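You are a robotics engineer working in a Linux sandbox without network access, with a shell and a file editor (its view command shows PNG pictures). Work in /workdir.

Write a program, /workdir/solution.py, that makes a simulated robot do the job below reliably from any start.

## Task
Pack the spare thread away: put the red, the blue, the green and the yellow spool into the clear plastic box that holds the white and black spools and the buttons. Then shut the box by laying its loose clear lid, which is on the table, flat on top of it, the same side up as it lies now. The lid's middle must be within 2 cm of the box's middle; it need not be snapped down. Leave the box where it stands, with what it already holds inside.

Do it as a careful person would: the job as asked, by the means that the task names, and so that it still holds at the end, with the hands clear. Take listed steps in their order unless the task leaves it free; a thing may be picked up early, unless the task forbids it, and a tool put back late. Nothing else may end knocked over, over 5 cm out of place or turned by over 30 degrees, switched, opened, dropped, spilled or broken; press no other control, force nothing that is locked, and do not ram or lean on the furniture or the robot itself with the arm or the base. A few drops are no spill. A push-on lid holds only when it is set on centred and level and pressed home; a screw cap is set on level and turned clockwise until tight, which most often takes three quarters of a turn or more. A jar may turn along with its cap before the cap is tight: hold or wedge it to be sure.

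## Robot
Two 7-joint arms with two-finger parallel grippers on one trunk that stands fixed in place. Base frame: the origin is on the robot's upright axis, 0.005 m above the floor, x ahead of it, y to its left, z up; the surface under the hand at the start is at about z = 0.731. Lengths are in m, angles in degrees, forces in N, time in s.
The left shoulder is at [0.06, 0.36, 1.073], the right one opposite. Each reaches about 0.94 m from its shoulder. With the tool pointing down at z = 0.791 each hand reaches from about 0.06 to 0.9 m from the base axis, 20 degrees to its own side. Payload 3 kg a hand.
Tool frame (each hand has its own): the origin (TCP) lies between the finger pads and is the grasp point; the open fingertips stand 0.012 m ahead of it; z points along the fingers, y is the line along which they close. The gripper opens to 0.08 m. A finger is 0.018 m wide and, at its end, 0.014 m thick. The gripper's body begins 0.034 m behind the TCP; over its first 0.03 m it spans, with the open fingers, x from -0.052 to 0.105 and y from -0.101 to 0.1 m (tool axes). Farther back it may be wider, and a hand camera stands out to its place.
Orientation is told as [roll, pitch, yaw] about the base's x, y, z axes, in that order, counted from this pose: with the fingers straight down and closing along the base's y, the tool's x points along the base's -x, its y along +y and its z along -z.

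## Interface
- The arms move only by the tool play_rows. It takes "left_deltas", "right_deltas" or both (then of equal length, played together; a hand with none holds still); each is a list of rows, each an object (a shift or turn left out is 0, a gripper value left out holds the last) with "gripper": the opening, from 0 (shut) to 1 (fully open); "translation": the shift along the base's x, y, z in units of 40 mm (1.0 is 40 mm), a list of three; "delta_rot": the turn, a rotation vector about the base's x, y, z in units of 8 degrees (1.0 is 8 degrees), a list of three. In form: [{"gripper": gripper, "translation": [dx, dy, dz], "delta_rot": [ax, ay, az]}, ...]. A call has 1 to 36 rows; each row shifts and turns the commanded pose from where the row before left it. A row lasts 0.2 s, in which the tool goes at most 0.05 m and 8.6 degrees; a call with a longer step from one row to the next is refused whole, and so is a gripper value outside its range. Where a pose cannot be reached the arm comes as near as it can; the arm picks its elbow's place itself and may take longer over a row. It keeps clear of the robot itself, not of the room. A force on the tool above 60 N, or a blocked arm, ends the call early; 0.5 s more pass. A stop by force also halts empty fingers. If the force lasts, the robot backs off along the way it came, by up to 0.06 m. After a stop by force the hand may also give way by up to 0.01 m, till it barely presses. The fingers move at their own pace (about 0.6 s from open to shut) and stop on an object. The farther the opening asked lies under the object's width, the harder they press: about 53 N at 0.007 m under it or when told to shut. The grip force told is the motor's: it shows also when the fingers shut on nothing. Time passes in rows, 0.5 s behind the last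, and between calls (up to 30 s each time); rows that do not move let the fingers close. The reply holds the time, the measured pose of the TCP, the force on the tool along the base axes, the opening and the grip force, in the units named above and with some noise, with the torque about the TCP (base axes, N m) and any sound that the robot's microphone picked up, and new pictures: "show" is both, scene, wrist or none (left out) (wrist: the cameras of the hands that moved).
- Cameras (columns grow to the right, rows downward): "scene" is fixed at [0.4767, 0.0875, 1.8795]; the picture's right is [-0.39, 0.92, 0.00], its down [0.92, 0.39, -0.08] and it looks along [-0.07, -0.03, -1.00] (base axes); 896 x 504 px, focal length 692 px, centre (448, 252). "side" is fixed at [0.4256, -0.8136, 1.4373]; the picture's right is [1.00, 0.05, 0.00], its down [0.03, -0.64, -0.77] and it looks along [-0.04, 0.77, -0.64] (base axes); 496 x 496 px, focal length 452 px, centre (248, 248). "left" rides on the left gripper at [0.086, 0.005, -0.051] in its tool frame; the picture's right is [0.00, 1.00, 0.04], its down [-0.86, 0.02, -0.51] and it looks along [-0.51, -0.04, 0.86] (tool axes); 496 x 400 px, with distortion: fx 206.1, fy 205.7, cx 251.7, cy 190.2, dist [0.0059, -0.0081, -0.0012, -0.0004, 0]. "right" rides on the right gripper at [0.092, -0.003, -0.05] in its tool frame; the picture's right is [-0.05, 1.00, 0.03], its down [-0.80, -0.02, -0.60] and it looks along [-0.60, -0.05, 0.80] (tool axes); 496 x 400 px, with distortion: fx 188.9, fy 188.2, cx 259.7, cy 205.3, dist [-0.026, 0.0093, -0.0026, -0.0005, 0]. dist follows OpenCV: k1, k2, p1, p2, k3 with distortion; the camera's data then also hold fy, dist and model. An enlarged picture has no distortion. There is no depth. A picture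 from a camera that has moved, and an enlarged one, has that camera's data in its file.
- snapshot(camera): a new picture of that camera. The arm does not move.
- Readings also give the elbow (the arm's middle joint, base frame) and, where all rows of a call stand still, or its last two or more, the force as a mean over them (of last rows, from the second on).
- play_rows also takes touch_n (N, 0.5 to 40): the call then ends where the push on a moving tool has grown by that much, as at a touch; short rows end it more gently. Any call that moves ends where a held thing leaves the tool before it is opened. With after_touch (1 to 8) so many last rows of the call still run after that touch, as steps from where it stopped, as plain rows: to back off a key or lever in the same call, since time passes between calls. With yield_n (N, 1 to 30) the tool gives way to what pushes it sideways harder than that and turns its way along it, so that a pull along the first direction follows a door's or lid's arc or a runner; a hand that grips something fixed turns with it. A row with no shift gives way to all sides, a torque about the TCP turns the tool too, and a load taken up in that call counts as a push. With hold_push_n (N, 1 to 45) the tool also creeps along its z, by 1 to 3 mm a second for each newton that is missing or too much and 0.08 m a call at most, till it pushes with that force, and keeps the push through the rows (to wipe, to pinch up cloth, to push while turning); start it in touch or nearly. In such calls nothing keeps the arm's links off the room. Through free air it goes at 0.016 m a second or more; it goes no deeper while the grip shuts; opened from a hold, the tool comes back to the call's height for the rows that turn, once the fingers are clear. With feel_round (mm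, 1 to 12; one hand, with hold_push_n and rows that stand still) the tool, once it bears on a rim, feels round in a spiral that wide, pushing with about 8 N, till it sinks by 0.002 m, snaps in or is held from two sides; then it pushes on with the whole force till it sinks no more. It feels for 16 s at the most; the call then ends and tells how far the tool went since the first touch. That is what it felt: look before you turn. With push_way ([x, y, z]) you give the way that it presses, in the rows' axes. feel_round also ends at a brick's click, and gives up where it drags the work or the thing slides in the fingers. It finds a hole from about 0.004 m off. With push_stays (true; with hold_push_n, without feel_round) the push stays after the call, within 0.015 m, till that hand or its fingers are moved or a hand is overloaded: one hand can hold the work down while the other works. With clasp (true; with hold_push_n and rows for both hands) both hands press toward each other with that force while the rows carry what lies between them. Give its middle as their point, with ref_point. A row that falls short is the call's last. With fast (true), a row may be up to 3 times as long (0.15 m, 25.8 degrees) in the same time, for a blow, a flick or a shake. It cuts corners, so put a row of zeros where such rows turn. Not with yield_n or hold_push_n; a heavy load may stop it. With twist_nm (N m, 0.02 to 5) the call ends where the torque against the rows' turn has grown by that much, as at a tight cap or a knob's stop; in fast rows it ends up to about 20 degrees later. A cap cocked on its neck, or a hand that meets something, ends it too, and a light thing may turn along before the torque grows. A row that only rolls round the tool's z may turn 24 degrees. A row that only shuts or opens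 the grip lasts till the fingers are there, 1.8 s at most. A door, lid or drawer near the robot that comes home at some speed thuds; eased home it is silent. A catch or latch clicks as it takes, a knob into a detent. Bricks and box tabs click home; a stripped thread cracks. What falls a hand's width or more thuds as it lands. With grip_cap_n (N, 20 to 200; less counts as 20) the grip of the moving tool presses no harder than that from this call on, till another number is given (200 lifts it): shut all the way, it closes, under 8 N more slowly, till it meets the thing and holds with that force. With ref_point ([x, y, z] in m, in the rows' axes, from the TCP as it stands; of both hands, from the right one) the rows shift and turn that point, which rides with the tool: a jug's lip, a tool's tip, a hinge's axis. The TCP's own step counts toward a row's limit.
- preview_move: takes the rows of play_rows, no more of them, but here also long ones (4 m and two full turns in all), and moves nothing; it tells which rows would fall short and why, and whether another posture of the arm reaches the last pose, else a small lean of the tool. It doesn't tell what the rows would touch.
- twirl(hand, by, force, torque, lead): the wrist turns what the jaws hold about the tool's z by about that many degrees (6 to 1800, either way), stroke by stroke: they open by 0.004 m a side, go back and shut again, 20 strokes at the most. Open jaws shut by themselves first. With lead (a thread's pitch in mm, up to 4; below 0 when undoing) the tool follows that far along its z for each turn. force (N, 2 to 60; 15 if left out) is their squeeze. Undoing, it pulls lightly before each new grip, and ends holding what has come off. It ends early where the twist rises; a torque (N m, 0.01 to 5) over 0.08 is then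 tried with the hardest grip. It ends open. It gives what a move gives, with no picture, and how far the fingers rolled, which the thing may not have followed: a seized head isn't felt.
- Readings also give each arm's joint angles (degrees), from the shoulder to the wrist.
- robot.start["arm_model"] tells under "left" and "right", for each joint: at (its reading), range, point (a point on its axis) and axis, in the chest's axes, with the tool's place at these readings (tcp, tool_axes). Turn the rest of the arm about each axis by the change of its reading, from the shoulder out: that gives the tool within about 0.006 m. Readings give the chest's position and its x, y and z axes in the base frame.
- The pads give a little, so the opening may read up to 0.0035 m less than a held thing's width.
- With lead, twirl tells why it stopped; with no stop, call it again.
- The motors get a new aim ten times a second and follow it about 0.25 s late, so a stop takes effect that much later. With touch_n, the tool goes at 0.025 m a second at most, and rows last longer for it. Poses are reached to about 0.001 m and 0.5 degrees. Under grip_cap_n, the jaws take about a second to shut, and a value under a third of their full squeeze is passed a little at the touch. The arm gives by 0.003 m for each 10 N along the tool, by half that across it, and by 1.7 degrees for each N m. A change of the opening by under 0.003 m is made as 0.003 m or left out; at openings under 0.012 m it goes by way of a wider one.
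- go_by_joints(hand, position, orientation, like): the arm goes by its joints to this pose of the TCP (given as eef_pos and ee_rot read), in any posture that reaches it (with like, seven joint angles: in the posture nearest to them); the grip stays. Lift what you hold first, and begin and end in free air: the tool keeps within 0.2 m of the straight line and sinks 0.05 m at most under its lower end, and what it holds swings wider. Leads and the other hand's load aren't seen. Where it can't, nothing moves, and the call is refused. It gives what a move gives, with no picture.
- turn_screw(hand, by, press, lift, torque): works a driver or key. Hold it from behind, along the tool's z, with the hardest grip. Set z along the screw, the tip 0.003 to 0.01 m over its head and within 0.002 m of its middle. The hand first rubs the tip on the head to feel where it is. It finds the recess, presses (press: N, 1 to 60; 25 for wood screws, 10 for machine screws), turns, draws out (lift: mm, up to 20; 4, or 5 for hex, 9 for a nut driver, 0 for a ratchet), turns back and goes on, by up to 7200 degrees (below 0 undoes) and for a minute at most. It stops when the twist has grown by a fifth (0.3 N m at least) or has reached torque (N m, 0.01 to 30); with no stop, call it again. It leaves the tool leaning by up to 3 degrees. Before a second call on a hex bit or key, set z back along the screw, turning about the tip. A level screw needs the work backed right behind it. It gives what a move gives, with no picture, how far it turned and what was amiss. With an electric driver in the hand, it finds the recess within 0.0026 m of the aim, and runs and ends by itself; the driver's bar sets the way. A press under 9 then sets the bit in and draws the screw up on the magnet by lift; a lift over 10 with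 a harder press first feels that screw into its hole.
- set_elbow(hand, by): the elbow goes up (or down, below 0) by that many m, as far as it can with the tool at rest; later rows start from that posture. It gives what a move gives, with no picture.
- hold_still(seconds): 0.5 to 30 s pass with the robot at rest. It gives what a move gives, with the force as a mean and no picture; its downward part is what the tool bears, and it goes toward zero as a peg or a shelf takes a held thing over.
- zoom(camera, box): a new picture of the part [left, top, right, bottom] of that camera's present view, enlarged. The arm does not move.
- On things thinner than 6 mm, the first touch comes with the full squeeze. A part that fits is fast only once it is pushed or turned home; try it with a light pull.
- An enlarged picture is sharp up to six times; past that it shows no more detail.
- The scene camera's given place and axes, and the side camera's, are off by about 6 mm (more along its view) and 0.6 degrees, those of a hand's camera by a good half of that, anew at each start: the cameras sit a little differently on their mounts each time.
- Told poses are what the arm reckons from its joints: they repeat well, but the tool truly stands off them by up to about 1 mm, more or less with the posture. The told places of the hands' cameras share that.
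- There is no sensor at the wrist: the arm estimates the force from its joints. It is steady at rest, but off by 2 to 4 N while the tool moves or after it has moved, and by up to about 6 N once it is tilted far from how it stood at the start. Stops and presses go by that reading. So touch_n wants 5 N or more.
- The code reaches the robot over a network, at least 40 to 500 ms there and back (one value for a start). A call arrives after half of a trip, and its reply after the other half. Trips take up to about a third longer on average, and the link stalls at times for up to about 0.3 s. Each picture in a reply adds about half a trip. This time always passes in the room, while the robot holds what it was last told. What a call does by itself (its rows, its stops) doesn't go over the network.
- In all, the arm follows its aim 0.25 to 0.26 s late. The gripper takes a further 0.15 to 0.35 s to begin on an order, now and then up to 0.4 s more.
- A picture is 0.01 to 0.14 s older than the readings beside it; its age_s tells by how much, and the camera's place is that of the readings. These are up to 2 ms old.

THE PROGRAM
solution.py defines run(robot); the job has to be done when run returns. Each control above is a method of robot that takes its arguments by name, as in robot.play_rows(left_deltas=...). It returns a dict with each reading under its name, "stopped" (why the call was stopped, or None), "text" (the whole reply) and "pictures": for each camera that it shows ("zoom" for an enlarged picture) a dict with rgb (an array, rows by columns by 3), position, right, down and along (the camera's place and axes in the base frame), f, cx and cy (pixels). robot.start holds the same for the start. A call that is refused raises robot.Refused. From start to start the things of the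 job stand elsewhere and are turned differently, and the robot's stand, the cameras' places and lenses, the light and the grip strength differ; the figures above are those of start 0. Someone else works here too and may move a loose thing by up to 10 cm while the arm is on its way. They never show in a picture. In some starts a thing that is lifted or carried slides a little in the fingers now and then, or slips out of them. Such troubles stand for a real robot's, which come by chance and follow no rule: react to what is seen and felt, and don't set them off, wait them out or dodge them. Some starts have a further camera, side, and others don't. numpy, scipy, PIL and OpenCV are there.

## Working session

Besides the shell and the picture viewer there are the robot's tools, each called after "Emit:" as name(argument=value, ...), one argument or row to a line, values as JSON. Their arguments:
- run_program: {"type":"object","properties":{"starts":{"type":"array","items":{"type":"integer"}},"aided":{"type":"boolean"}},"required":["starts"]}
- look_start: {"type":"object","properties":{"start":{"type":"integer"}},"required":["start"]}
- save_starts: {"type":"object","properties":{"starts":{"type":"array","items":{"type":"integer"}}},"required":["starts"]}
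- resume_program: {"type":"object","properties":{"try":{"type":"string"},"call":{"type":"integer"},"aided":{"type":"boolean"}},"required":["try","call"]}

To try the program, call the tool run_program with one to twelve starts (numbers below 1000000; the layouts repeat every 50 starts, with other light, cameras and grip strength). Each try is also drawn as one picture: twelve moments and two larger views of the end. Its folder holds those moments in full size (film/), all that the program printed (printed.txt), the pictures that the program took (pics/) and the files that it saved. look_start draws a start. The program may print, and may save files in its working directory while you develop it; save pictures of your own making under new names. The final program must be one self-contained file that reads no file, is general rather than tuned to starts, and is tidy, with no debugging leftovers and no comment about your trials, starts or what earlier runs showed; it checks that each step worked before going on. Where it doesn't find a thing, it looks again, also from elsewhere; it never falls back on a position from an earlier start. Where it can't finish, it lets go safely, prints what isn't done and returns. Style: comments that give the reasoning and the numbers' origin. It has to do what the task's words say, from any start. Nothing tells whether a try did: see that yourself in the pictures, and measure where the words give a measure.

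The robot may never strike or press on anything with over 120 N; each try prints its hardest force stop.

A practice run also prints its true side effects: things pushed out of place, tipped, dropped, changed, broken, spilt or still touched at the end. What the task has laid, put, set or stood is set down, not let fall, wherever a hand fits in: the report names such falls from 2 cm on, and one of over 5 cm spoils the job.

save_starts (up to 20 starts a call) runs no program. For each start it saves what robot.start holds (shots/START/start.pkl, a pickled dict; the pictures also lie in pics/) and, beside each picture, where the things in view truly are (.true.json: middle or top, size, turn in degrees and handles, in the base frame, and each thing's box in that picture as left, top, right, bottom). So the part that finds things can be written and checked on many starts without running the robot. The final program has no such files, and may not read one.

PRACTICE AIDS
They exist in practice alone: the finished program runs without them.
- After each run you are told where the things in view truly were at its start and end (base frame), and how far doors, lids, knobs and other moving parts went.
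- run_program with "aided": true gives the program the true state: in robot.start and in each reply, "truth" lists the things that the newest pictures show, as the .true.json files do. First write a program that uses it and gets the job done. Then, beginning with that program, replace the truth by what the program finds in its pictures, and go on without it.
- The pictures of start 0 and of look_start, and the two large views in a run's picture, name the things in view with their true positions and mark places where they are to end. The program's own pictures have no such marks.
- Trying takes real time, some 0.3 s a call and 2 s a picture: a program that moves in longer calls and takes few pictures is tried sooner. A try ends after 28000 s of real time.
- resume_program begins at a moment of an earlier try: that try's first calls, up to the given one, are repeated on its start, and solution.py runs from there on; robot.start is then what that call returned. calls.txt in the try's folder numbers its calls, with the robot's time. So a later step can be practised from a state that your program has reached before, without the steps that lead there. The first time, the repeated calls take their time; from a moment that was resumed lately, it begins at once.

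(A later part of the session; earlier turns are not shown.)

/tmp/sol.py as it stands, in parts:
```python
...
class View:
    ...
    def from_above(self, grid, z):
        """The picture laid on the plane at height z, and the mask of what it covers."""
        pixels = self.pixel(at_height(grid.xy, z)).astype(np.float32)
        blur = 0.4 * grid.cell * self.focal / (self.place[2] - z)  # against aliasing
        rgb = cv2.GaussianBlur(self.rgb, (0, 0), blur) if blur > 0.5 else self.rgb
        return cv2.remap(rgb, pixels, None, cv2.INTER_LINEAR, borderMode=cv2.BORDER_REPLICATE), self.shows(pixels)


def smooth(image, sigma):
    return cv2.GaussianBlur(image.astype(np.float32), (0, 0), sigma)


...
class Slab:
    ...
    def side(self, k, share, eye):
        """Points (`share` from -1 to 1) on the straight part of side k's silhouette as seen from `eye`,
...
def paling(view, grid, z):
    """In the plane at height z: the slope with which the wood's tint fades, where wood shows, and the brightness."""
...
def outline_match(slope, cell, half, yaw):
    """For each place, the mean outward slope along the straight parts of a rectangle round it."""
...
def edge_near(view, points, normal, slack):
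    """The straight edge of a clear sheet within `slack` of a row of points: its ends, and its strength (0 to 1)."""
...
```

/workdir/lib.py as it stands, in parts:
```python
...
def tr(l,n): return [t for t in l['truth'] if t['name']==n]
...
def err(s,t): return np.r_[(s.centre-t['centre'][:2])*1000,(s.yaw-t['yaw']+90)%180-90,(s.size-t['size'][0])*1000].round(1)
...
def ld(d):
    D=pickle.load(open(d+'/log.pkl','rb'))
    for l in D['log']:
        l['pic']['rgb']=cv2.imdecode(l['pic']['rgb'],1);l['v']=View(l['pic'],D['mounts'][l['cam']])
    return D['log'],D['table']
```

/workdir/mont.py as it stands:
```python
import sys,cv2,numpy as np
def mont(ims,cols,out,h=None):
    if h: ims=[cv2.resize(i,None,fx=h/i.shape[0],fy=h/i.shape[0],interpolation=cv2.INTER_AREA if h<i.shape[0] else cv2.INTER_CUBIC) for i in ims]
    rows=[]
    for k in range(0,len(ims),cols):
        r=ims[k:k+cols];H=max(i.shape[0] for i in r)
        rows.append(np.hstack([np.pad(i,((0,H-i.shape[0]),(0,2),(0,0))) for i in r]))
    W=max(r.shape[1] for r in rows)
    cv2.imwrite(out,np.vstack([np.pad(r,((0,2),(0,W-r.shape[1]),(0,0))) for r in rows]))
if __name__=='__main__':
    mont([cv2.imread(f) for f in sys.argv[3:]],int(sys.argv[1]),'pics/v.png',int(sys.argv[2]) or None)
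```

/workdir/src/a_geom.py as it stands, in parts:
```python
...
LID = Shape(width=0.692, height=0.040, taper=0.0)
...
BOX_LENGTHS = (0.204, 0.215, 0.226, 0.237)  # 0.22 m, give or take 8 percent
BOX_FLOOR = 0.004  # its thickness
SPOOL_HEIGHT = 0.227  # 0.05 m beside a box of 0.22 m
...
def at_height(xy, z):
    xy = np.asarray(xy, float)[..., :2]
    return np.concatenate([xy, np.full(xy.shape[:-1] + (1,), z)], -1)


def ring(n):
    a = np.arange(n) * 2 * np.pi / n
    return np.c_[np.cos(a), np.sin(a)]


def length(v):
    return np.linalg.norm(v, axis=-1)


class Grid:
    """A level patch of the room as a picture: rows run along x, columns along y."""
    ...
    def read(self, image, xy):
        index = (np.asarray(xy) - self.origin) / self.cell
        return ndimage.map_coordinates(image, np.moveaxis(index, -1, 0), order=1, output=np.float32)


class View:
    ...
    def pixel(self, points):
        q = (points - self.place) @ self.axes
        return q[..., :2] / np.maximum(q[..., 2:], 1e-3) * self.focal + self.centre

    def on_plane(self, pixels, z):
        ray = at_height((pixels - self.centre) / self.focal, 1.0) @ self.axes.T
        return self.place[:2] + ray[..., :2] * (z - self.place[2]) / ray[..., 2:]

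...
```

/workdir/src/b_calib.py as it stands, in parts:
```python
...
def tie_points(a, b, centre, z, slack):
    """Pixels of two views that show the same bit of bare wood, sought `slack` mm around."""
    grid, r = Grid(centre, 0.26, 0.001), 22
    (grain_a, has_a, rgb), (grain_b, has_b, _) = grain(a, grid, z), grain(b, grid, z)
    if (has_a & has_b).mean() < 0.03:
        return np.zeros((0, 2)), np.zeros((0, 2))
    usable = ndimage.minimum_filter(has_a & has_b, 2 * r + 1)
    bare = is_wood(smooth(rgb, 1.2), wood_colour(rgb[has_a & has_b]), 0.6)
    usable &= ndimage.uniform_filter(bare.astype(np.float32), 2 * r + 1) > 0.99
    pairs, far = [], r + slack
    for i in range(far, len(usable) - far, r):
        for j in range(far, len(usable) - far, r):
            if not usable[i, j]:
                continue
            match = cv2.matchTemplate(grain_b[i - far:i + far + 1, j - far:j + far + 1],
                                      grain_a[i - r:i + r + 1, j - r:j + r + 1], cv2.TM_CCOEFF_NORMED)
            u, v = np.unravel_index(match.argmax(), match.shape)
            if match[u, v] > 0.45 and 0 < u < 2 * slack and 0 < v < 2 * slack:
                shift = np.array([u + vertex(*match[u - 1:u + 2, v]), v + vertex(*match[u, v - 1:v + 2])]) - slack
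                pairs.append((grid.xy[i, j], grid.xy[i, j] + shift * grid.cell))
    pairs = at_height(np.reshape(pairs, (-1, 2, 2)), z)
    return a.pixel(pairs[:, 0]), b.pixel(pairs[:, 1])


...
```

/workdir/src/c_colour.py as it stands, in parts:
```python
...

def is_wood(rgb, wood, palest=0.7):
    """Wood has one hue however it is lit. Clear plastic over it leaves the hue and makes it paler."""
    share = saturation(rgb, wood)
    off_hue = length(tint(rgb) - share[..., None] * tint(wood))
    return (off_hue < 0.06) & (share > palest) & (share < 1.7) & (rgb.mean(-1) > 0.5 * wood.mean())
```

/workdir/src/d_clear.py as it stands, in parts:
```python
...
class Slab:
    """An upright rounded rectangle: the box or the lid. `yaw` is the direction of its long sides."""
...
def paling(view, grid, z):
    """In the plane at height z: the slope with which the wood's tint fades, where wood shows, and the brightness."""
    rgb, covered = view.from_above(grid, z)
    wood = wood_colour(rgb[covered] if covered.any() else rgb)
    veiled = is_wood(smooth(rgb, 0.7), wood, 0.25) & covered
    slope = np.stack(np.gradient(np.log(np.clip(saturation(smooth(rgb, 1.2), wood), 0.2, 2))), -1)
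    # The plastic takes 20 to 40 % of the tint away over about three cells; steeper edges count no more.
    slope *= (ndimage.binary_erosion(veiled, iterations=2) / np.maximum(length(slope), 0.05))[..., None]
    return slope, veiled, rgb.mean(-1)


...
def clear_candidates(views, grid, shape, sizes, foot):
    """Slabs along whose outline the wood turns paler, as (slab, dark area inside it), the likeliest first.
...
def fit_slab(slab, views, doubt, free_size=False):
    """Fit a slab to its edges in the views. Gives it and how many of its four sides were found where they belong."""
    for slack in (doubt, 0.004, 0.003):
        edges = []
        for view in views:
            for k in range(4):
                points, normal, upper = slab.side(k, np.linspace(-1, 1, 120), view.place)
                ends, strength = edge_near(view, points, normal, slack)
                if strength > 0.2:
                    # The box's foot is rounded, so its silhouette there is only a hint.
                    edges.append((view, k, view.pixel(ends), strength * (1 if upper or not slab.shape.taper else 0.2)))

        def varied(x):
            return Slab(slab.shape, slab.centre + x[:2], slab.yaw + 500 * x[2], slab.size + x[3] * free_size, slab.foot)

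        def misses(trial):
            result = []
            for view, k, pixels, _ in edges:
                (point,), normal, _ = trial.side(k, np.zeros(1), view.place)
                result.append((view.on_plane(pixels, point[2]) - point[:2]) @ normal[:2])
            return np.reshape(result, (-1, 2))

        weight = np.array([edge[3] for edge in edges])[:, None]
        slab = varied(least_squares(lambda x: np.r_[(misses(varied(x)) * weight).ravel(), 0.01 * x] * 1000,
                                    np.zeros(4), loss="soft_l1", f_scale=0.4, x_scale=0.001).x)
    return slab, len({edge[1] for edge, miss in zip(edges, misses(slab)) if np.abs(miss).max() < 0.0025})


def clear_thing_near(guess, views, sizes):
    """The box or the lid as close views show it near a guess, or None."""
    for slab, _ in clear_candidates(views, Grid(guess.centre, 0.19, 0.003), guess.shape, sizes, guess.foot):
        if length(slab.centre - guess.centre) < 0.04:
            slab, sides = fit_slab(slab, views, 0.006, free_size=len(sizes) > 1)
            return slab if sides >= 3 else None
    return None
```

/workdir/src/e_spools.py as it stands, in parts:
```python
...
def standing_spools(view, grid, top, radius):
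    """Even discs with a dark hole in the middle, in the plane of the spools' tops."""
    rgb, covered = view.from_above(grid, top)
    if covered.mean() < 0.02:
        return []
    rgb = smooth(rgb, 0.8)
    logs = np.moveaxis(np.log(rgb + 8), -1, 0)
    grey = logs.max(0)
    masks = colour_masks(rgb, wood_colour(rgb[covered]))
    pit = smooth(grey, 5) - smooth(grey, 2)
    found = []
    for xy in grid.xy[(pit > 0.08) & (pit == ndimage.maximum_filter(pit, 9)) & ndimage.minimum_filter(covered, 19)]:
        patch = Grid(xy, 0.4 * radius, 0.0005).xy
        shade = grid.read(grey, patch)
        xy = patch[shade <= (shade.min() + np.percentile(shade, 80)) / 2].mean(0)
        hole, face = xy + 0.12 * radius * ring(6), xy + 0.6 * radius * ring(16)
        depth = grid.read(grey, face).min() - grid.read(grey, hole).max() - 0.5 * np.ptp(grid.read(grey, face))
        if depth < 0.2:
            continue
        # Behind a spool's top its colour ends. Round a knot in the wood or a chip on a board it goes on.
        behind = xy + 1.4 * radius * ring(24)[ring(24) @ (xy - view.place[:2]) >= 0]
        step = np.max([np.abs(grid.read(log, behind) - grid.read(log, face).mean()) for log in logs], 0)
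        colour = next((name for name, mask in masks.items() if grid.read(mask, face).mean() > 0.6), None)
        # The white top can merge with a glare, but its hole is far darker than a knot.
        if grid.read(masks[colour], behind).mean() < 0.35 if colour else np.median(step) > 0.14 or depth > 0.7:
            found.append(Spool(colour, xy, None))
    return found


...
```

View /workdir/pics/v.png

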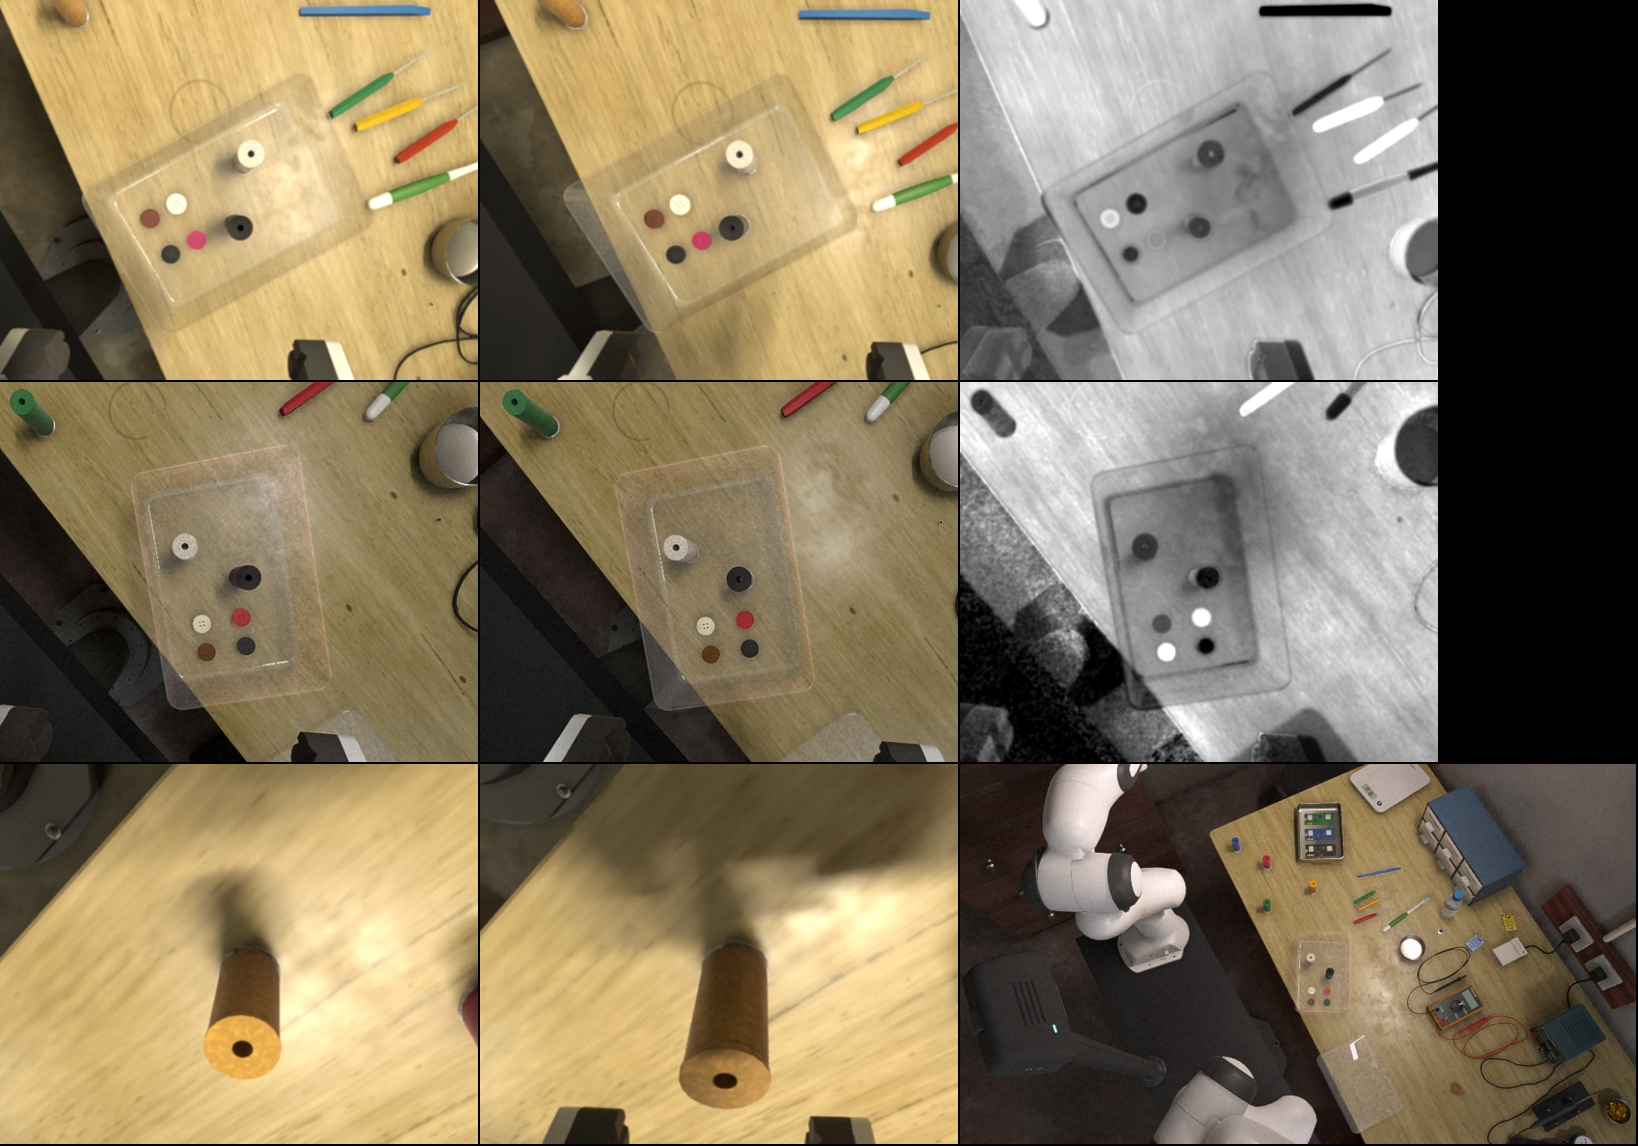

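```bash
cd /workdir && python - <<'E'
s=open('src/c_colour.py').read()
s=s.replace('''def is_wood(rgb, wood, palest=0.7):
    """Wood has one hue however it is lit. Clear plastic over it leaves the hue and makes it paler."""''','''def is_wood(rgb, wood, palest, hue_slack):
    """Wood has one hue however it is lit. Clear plastic makes it paler and adds a little of the room's colour."""''').replace("off_hue < 0.06","off_hue < hue_slack")
open('src/c_colour.py','w').write(s)
s=open('src/b_calib.py').read().replace("has_b]), 0.6)","has_b]), 0.6, 0.06)");open('src/b_calib.py','w').write(s)
s=open('src/d_clear.py').read()
s=s.replace("wood, 0.25) & covered","wood, 0.2, 0.14) & covered")
s=s.replace('''Gives it and how many of its four sides were found where they belong."""''','''Gives it and the mean strength of the edges that lie where they belong."""''')
s=s.replace('''                    edges.append((view, k, view.pixel(ends), strength * (1 if upper or not slab.shape.taper else 0.2)))''','''                    edges.append((view, k, view.pixel(ends), strength, 1 if upper or slab.shape is LID else 0.2))''')
s=s.replace("for view, k, pixels, _ in edges:","for view, k, pixels, _, _ in edges:").replace("np.array([edge[3] for edge in edges])","np.array([edge[3] * edge[4] for edge in edges])")
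s=s.replace('''    return slab, len({edge[1] for edge, miss in zip(edges, misses(slab)) if np.abs(miss).max() < 0.0025})''','''    return slab, sum(edge[3] for edge, miss in zip(edges, misses(slab)) if np.abs(miss).max() < 0.0025) / 4 / len(views)''')
a=s.index("    for slab, _ in clear_candidates(views, Grid(guess")
s=s[:a]+'''    grid = Grid(guess.centre, 0.19, 0.003)
    fits = [fit_slab(slab, views, 0.006, free_size=len(sizes) > 1)
            for size in sizes for slab, _ in clear_candidates(views, grid, guess.shape, [size], guess.foot)
            if length(slab.centre - guess.centre) < 0.04]
    slab, strength = max(fits, key=lambda fit: fit[1], default=(None, 0))
    return slab if strength > CLEAR_EDGE else None

'''
open('src/d_clear.py','w').write(s)
s=open('src/a_geom.py').read().replace("BOX_FLOOR =","CLEAR_EDGE = 0.3  # the least mean strength of an outline's edges; 1 is a sharp edge all round\nBOX_FLOOR =");open('src/a_geom.py','w').write(s)
s=open('src/e_spools.py').read()
s=s.replace('''        colour = next((name for name, mask in masks.items() if grid.read(mask, face).mean() > 0.6), None)
''','''        # Seen aslant the top pales, but then the side shows, between the top and the foot.
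        foot = view.on_plane(view.pixel(at_height(xy, top - 4 * radius)), top)
        parts = [face] + [foot + 0.4 * radius * ring(16)] * bool(length(foot - xy) > 2.2 * radius)
        colour = next((name for part in parts for name, mask in masks.items() if grid.read(mask, part).mean() > 0.6), None)
''')
open('src/e_spools.py','w').write(s)
E
cat > t11.py <<'E'
from lib import *
import lib
F=[];_f=fit_slab
def fs(*a,**k):
    r=_f(*a,**k);F.append(r);return r
lib.fit_slab=fs
for d in sys.argv[1:]:
    L,z=ld(d);print(d)
    for tag,name,shape in(('inspect_box','clear sewing box',BOX),('find_lid','sewing box lid',LID)):
        I=[i for i,l in enumerate(L[:-1]) if l['tag']==tag==L[i+1]['tag'] and l['cam']!='scene' and l['cam']==L[i+1]['cam'] and length(l['v'].place-L[i+1]['v'].place)<.095 and length(l['v'].place-L[i+1]['v'].place)>.085]
        size=tr(L[14],'clear sewing box')[0]['size'][0];seen=[]
        for i in I:
            V=[L[i]['v'],L[i+1]['v']];c=(V[0].place+V[1].place)[:2]/2
            if sum(length(c-q)<.03 for q in seen)>=2: continue
            seen.append(c);t=(tr(L[i],name) or tr(L[14],name))[0];F.clear()
            clear_thing_near(Slab(shape,c,0,size,z),V,BOX_LENGTHS if shape is BOX else [size*LID_TO_BOX])
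            print('  ',tag[-3:],i,' '.join(f"{q:.2f}:{np.abs(err(s,t)).max():.0f}" for s,q in F),end=';')
    print()
E
python t11.py runs/009_start0 runs/010_start*
```

```text
runs/009_start0
   box 15 0.57:16 0.87:1 0.87:1 0.41:13;   box 22 0.57:15 0.87:1 0.87:1 0.21:15;   lid 40 0.88:3;
runs/010_start1
   box 15 0.30:15 0.42:1;   box 22 0.29:15 0.29:15 0.40:1;   lid 40 0.80:3;   lid 43 0.79:3;
runs/010_start18
   box 15 0.62:26 0.64:15 0.42:18 0.76:1;   box 22 0.62:26 0.64:15 0.76:1 0.76:1;   lid 40 0.89:4;   lid 43 0.89:4;
runs/010_start2
   box 15 0.53:25 0.55:14 0.33:11;   box 26 0.52:25 0.54:14 0.33:11;   lid 92 ;   lid 94 ;   lid 97 ;   lid 99 ;   lid 102 0.28:428;   lid 104 ;   lid 107 0.80:3;   lid 109 ;   lid 114 ;   lid 116 ;   lid 119 ;   lid 121 ;   lid 124 0.15:440;   lid 126 0.28:428;   lid 129 0.81:3;   lid 131 ;   lid 138 0.34:752;   lid 143 0.34:582;   lid 148 0.16:442;   lid 151 ;   lid 153 ;   lid 157 ;   lid 163 ;   lid 166 ;   lid 168 ;   lid 179 ;   lid 181 ;   lid 185 ;   lid 191 ;   lid 194 ;   lid 196 ;
runs/010_start21
   box 15 0.59:14 0.81:1 0.81:1 0.67:1;   box 22 0.52:15 0.80:1 0.80:1 0.65:1;   lid 40 0.88:3;   lid 43 0.87:3;   lid 46 0.87:3;
runs/010_start23
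   box 15 0.39:24 0.39:17 0.58:1;   box 22 0.39:24 0.40:16 0.40:16 0.63:1;   lid 40 0.83:3;
runs/010_start6
   box 15 0.89:1;   box 17 0.24:249 0.21:255;   box 20 ;   box 22 0.34:404 0.34:437 0.35:403 0.09:423;   box 25 0.89:1;   box 30 0.29:244 0.06:254;   box 33 ;   box 38 0.34:255;   box 41 ;   box 43 0.35:405 0.52:352 0.44:394 0.09:424;   box 51 0.15:247 0.28:249 0.10:252;   box 54 ;   box 111 ;   box 176 ;   box 199 0.06:82;
```

```bash
cd /workdir && cat > t12.py <<'E'
from lib import *
ims=[]
for d in ('runs/010_start2','runs/010_start1','runs/010_start23'):
    L,z=ld(d);t=tr(L[14],'clear sewing box')[0];B=Slab(BOX,t['centre'][:2],t['yaw'],t['size'][0],z);print(t['size'])
    V=[L[i]['v'] for i in(15,16)]
    for v in V:
        for k in range(4):
            p,n,u=B.side(k,np.linspace(-1,1,120),v.place);e,s=edge_near(v,p,n,.004);print('  %.2f'%s,((e-p[0])@n*1000).round(1),end='')
        print()
        g=Grid(B.centre,.17,.001);rgb=np.log(smooth(v.from_above(g,B.top)[0],.8)+8);ve=rgb[...,2]-.6*rgb[...,0]
        ims.append(np.dstack([np.clip((ve-np.median(ve))*500+128,0,255).astype(np.uint8)]*3))
    print([err(s,t) for sz in BOX_LENGTHS for s,_ in clear_candidates(V,Grid(B.centre,.19,.003),BOX,[sz],z)[:1]])
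    s,q=fit_slab(B,V,.006,True);print(err(s,t),q)
mont(ims,6,'pics/v.png',280)
E
python t12.py
```

```text
[0.236, 0.161, 0.08]
  0.90 [-0.6 -0.4]  0.08 [0.9 4.1]  0.10 [ 3.6 -0.7]  0.48 [-1.6 -1.4]
  1.00 [-1.  -0.8]  0.35 [0.2 2.9]  0.05 [2.6 0.3]  0.58 [-1.6 -1.4]
[array([ 18.,  -3.,  -2., -32.]), array([-18.,   9.,  -2., -21.]), array([-12., -12.,  -2., -10.]), array([ 0.,  9., -2.,  1.])]
[-1.3 -0.5 -0.1 -3. ] 0.36796269938349724
[0.232, 0.158, 0.079]
  0.52 [ 1.1 -0.2]  0.62 [0.9 0.1]  0.37 [ 1.2 -0.1]  0.18 [1.  5.7]
  0.68 [0.6 0.3]  0.79 [1.1 0.3]  0.39 [ 0.7 -0.1]  0.11 [ 3.8 -1. ]
[array([ 27.,  48., -90., -28.]), array([ 12.,  12.,   2., -17.]), array([ 39.,  36., -90.,  -6.]), array([0., 3., 2., 5.])]
[-0.3  0.1  0.2  0.7] 0.4247087240219116
[0.227, 0.155, 0.077]
  0.29 [6.3 1.5]  0.84 [-0.5 -0.8]  0.94 [ 2.1 -1.7]  0.34 [1.2 2.9]
  0.11 [4.8 3.5]  0.89 [-0.1 -0.4]  1.00 [-0.5 -0.3]  0.67 [0.9 1.1]
[array([ 21.,   9.,   2., -23.]), array([ 12.,   9.,   2., -12.]), array([ 36., -39., -90.,  -1.]), array([ 0.,  0.,  2., 10.])]
[ 0.9 -1.   0.2  1. ] 0.5836491882801056
```

View /workdir/pics/v.png

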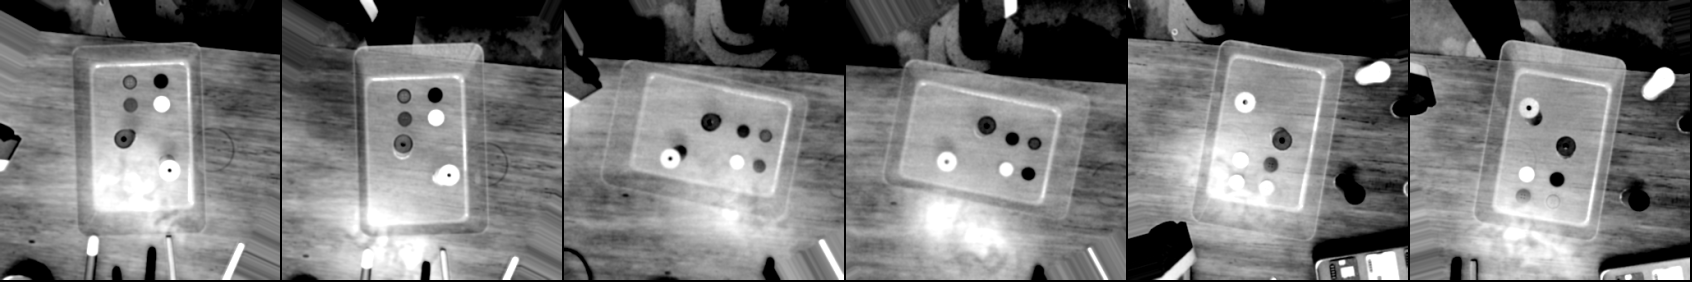

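```bash
cd /workdir && cat > t13.py <<'E'
from lib import *
def veilslope(view,grid,z,sig):
    rgb,cov=view.from_above(grid,z);rgb=np.log(smooth(rgb,sig)+8)
    s=-np.stack(np.gradient(rgb[...,2]-.6*rgb[...,0]),-1)
    return s*(cov/np.maximum(length(s),8*grid.cell))[...,None]
feats={'sat3':(.003,4,lambda v,g,z:paling(v,g,z)[0]),'sat2':(.002,2,lambda v,g,z:paling(v,g,z)[0]),'veil2':(.002,2,lambda v,g,z:veilslope(v,g,z,.7)),'veil1.5':(.0015,1,lambda v,g,z:veilslope(v,g,z,.7))}
for d in sys.argv[1:]:
    L,z=ld(d);t=tr(L[14],'clear sewing box')[0];B=Slab(BOX,t['centre'][:2],t['yaw'],t['size'][0]+.0007,z)
    V=[L[i]['v'] for i in(15,16)];print(d[-7:],end=' ')
    for n,(cell,st,f) in feats.items():
      for inset in(.005,.001):
        g=Grid(B.centre,.19,cell);O=[(np.mean([f(v,g,zz) for v in V],0),h) for zz,h in((B.top,B.half),(z,B.half-inset))]
        S=np.array([np.mean([outline_match(s,cell,h,B.yaw+a+st/2) for s,h in O],0) for a in np.arange(-8,8,st)]).max(0)
        D=length(g.xy-B.centre);print(f'{n if inset>.004 else ""} {S[D<.004].max():.2f}/{S[D>.0075].max():.2f}',end=' ')
    print()
    print('     floor offs',end='')
    for v in V:
        for k in range(4):
            p,n,u=B.side(k,np.linspace(-.9,.9,120),v.place);p[:,2]=z+.001;e,s=edge_near(v,p-.003*n,n,.006);print('  %.2f:%.1f'%(s,((e-p[0])@n*1000).mean()),end='')
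    print()
E
python t13.py runs/009_start0 runs/010_start*
```

```text
_start0 sat3 0.53/0.48  0.83/0.64 sat2 0.45/0.40  0.91/0.63 veil2 0.46/0.40  0.95/0.64 veil1.5 0.50/0.39  0.97/0.64 
     floor offs  0.61:-1.3  0.65:-0.7  0.70:-0.7  0.69:-2.4  0.69:-1.9  0.72:-2.6  0.84:-1.0  0.69:-0.3
_start1 sat3 0.49/0.41  0.80/0.53 sat2 0.48/0.41  0.88/0.58 veil2 0.30/0.30  0.75/0.47 veil1.5 0.33/0.33  0.79/0.50 
     floor offs  0.73:-2.3  0.57:-1.4  0.42:-0.3  0.48:-1.7  0.63:-0.3  0.52:-0.0  0.53:-1.8  0.54:-2.7
start18 sat3 0.49/0.48  0.81/0.58 sat2 0.47/0.45  0.89/0.61 veil2 0.45/0.35  0.88/0.58 veil1.5 0.48/0.39  0.92/0.60 
     floor offs  0.61:0.8  0.53:-2.3  0.77:-2.5  0.77:-0.9  0.70:-1.0  0.65:-2.9  0.91:-2.8  0.72:-0.6
_start2 sat3 0.27/0.32  0.55/0.42 sat2 0.25/0.24  0.60/0.43 veil2 0.30/0.39  0.64/0.46 veil1.5 0.42/0.40  0.74/0.49 
     floor offs  0.81:-5.5  0.62:-0.4  0.51:-0.7  0.78:-3.5  0.80:-4.4  0.72:-1.6  0.62:-1.9  0.76:-2.3
start21 sat3 0.50/0.43  0.80/0.57 sat2 0.44/0.38  0.90/0.63 veil2 0.37/0.31  0.91/0.61 veil1.5 0.36/0.31  0.96/0.63 
     floor offs  0.51:-1.0  0.51:-0.7  0.71:-1.6  0.59:-2.3  0.55:-2.9  0.55:-1.2  0.77:-0.8  0.59:-2.0
start23 sat3 0.44/0.46  0.76/0.58 sat2 0.34/0.37  0.79/0.61 veil2 0.26/0.33  0.76/0.55 veil1.5 0.29/0.38  0.83/0.61 
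     floor offs  0.53:1.0  0.74:-1.7  0.74:-2.3  0.66:-1.1  0.61:-0.4  0.79:-2.3  0.60:-0.5  0.71:-0.6
_start6 sat3 0.38/0.35  0.63/0.50 sat2 0.32/0.29  0.71/0.47 veil2 0.38/0.33  0.89/0.59 veil1.5 0.42/0.38  0.94/0.64 
     floor offs  0.60:-2.9  0.60:-0.8  0.69:-0.0  0.70:-1.9  0.68:-1.0  0.69:-2.8  0.73:-0.2  0.66:-0.1
```

```bash
cd /workdir; ls; cat build.sh; wc -l src/*.py; cat src/a_geom.py src/b_calib.py
```

```text
aided.py
base.py
build.sh
dev.py
exp1.py
exp_clasp.py
hook_lid.py
lay.py
lib.py
mont.py
pics
runs
shots
showlog.py
solution.py
src
start0
summ.py
t1.py
t10.py
t11.py
t12.py
t13.py
t2.py
t3.py
t4.py
t5.py
t6.py
t7.py
t8.py
t9.py
t_cal.py
#!/bin/bash
# build.sh [dev [hookfile]]
cd /workdir; cat src/*.py > solution.py
if [ "$1" = dev ]; then
  if [ -n "$2" ]; then sed "/#HOOK/r $2" dev.py >> solution.py; else cat dev.py >> solution.py; fi
fi
python -m pyflakes solution.py 2>/dev/null | head; python -c "import solution"
  119 src/a_geom.py
   75 src/b_calib.py
   29 src/c_colour.py
  143 src/d_clear.py
  109 src/e_spools.py
  144 src/f_arms.py
  142 src/g_plan.py
  294 src/h_job.py
 1055 total
from collections import namedtuple

import cv2
import numpy as np
from scipy import ndimage
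from scipy.optimize import least_squares
from scipy.spatial.transform import Rotation

HANDS = ("left", "right")
OTHER = {"left": "right", "right": "left"}
SIDE = {"left": 1, "right": -1}
SHOULDER = {hand: np.array([0.06, 0.36 * SIDE[hand], 1.073]) for hand in HANDS}
DOWN = np.diag([-1.0, 1.0, -1.0])  # tool axes at roll = pitch = yaw = 0
UP = np.array([0.0, 0.0, 1.0])
OPEN = 0.08  # the gripper's full opening
GRIP_FORCE = 35  # ample for a spool of a few grams, and short of the full squeeze

# The things keep their proportions while their sizes vary, so shapes are shares of the length.
Shape = namedtuple("Shape", "width height taper")
BOX = Shape(width=0.682, height=0.341, taper=0.025)
LID = Shape(width=0.692, height=0.040, taper=0.0)
CORNER = 0.07  # the rounded corners
LID_TO_BOX = 1.022  # the lid's skirt goes round the rim
BOX_LENGTHS = (0.204, 0.215, 0.226, 0.237)  # 0.22 m, give or take 8 percent
CLEAR_EDGE = 0.3  # the least mean strength of an outline's edges; 1 is a sharp edge all round
BOX_FLOOR = 0.004  # its thickness
SPOOL_HEIGHT = 0.227  # 0.05 m beside a box of 0.22 m
SPOOL_RADIUS = 0.25  # of the spool's height

WOOD_TINT = np.array([0.09, 0.33])  # of the pale table top under white light; see tint()
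# Each thread's first hue, span of hues and least strength of tint. Yellow has the wood's hue but is much stronger.
THREADS = {"red": (-30, 82, 0.3), "blue": (215, 85, 0.17), "green": (115, 85, 0.17), "yellow": (58, 47, 0.52)}


# ---------------------------------------------------------------- geometry

def turn(axis, degrees):
    return Rotation.from_euler(axis, degrees, degrees=True).as_matrix()


def turn2(degrees):
    c, s = np.cos(np.radians(degrees)), np.sin(np.radians(degrees))
    return np.array([[c, -s], [s, c]])


def tool_axes(yaw, pitch=0.0):
    """Fingers down, the camera on the side opposite to `yaw`; a pitch below 0 leans the hand that way."""
    return turn("z", yaw) @ turn("y", pitch) @ DOWN


def at_height(xy, z):
    xy = np.asarray(xy, float)[..., :2]
    return np.concatenate([xy, np.full(xy.shape[:-1] + (1,), z)], -1)


def ring(n):
    a = np.arange(n) * 2 * np.pi / n
    return np.c_[np.cos(a), np.sin(a)]


def length(v):
    return np.linalg.norm(v, axis=-1)


class Grid:
    """A level patch of the room as a picture: rows run along x, columns along y."""

    def __init__(self, centre, half, cell):
        self.cell = cell
        n = np.round(np.broadcast_to(half, 2) / cell).astype(int)
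        self.origin = np.asarray(centre, float)[:2] - n * cell
        self.xy = self.origin + cell * np.moveaxis(np.indices(2 * n + 1), 0, -1)

    def read(self, image, xy):
        index = (np.asarray(xy) - self.origin) / self.cell
        return ndimage.map_coordinates(image, np.moveaxis(index, -1, 0), order=1, output=np.float32)


class View:
    """An undistorted picture. `mount` is the camera's mounting error (turn, shift), which all
    pictures of that camera share and which the calibration changes in place."""

    def __init__(self, picture, mount):
        self.rgb = picture["rgb"].astype(np.float32)
        self.focal, self.centre = picture["f"], np.array([picture["cx"], picture["cy"]]) - 0.5
        self.told_axes = np.array([picture["right"], picture["down"], picture["along"]]).T
        self.told_place = np.array(picture["position"])
        self.mount = mount

    @property
    def axes(self):
        return self.told_axes @ cv2.Rodrigues(self.mount[:3])[0]

    @property
    def place(self):
        return self.told_place + self.told_axes @ self.mount[3:]

    def pixel(self, points):
        q = (points - self.place) @ self.axes
        return q[..., :2] / np.maximum(q[..., 2:], 1e-3) * self.focal + self.centre

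    def on_plane(self, pixels, z):
        ray = at_height((pixels - self.centre) / self.focal, 1.0) @ self.axes.T
        return self.place[:2] + ray[..., :2] * (z - self.place[2]) / ray[..., 2:]

    def shows(self, pixels):
        return np.all((pixels >= 1) & (pixels <= np.array(self.rgb.shape[1::-1]) - 2), -1)

    def from_above(self, grid, z):
        """The picture laid on the plane at height z, and the mask of what it covers."""
        pixels = self.pixel(at_height(grid.xy, z)).astype(np.float32)
        blur = 0.4 * grid.cell * self.focal / (self.place[2] - z)  # against aliasing
        rgb = cv2.GaussianBlur(self.rgb, (0, 0), blur) if blur > 0.5 else self.rgb
        return cv2.remap(rgb, pixels, None, cv2.INTER_LINEAR, borderMode=cv2.BORDER_REPLICATE), self.shows(pixels)


def smooth(image, sigma):
    return cv2.GaussianBlur(image.astype(np.float32), (0, 0), sigma)


# ------------------------------------------------------------- calibration

def grain(view, grid, z):
    """The fine pattern of the plane, free of light and shade; clipped so that clutter doesn't outweigh wood."""
    rgb, covered = view.from_above(grid, z)
    grey = np.log(rgb.mean(-1) + 10)
    return np.clip(smooth(grey, 1) - smooth(grey, 4), -0.04, 0.04) * covered, covered, rgb


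def rough_table_height(scene, hand, centre):
    """The height at which two cameras see the same pattern, allowing 3 cm for their mounting errors."""
    inner, outer = Grid(centre, 0.21, 0.003), Grid(centre, 0.24, 0.003)
    heights = hand.place[2] - np.arange(0.16, 0.62, 0.005)
    likeness = [cv2.matchTemplate(grain(scene, outer, z)[0], grain(hand, inner, z)[0], cv2.TM_CCORR_NORMED).max()
                for z in heights]
    return heights[np.argmax(likeness)], max(likeness)


def tie_points(a, b, centre, z, slack):
    """Pixels of two views that show the same bit of bare wood, sought `slack` mm around."""
    grid, r = Grid(centre, 0.26, 0.001), 22
    (grain_a, has_a, rgb), (grain_b, has_b, _) = grain(a, grid, z), grain(b, grid, z)
    if (has_a & has_b).mean() < 0.03:
        return np.zeros((0, 2)), np.zeros((0, 2))
    usable = ndimage.minimum_filter(has_a & has_b, 2 * r + 1)
    bare = is_wood(smooth(rgb, 1.2), wood_colour(rgb[has_a & has_b]), 0.6, 0.06)
    usable &= ndimage.uniform_filter(bare.astype(np.float32), 2 * r + 1) > 0.99
    pairs, far = [], r + slack
    for i in range(far, len(usable) - far, r):
        for j in range(far, len(usable) - far, r):
            if not usable[i, j]:
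                continue
            match = cv2.matchTemplate(grain_b[i - far:i + far + 1, j - far:j + far + 1],
                                      grain_a[i - r:i + r + 1, j - r:j + r + 1], cv2.TM_CCOEFF_NORMED)
            u, v = np.unravel_index(match.argmax(), match.shape)
            if match[u, v] > 0.45 and 0 < u < 2 * slack and 0 < v < 2 * slack:
                shift = np.array([u + vertex(*match[u - 1:u + 2, v]), v + vertex(*match[u, v - 1:v + 2])]) - slack
                pairs.append((grid.xy[i, j], grid.xy[i, j] + shift * grid.cell))
    pairs = at_height(np.reshape(pairs, (-1, 2, 2)), z)
    return a.pixel(pairs[:, 0]), b.pixel(pairs[:, 1])


def vertex(before, peak, after):
    """Where a parabola through three samples peaks, counted from the middle one."""
    return 0.5 * (before - after) / np.minimum(before - 2 * peak + after, -1e-9)


def calibrate(pairs, mounts, z):
    """Adjust the mounts and the table's height till all pairs (view, view, place) agree on the wood.

    The hand cameras look from several known poses, which ties everything to the arms' own frame.
    Gives the height and, for each pair, the number of ties that agree within a millimetre."""
    names = list(mounts)
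    # Stated mounting errors: 0.6 degrees and 6 mm (more along the view), a good half of that on the hands.
    spread = np.concatenate([np.array([0.01, 0.01, 0.01, 0.006, 0.006, 0.012]) * (0.6 if n in HANDS else 1)
                             for n in names])
    x = np.concatenate([mounts[n] for n in names] + [[z]])

    def gaps(x):
        for k, name in enumerate(names):
            mounts[name][:] = x[6 * k:6 * k + 6]
        return [a.on_plane(pa, x[-1]) - b.on_plane(pb, x[-1]) for (a, b, _), (pa, pb) in zip(pairs, ties)]

    for slack, scales in ((36, (0.01, 0.003, 0.001)), (5, (0.001, 0.0006))):
        ties = [tie_points(a, b, centre, x[-1], slack) for a, b, centre in pairs]
        for scale in scales:
            # False matches lose their weight step by step. The ties of one picture share the arm's
            # error of up to a millimetre, so each counts as if it were good to only 2 mm.
            weight = 1 / np.sqrt(1 + (length(np.concatenate(gaps(x))) / scale) ** 2)[:, None] / 0.002
            x = least_squares(lambda x: np.r_[(np.concatenate(gaps(x)) * weight).ravel(), x[:-1] / spread],
                              x, x_scale=0.01, max_nfev=6).x
        agreeing = [int((length(g) < 0.001).sum()) for g in gaps(x)]
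    return x[-1], agreeing
```

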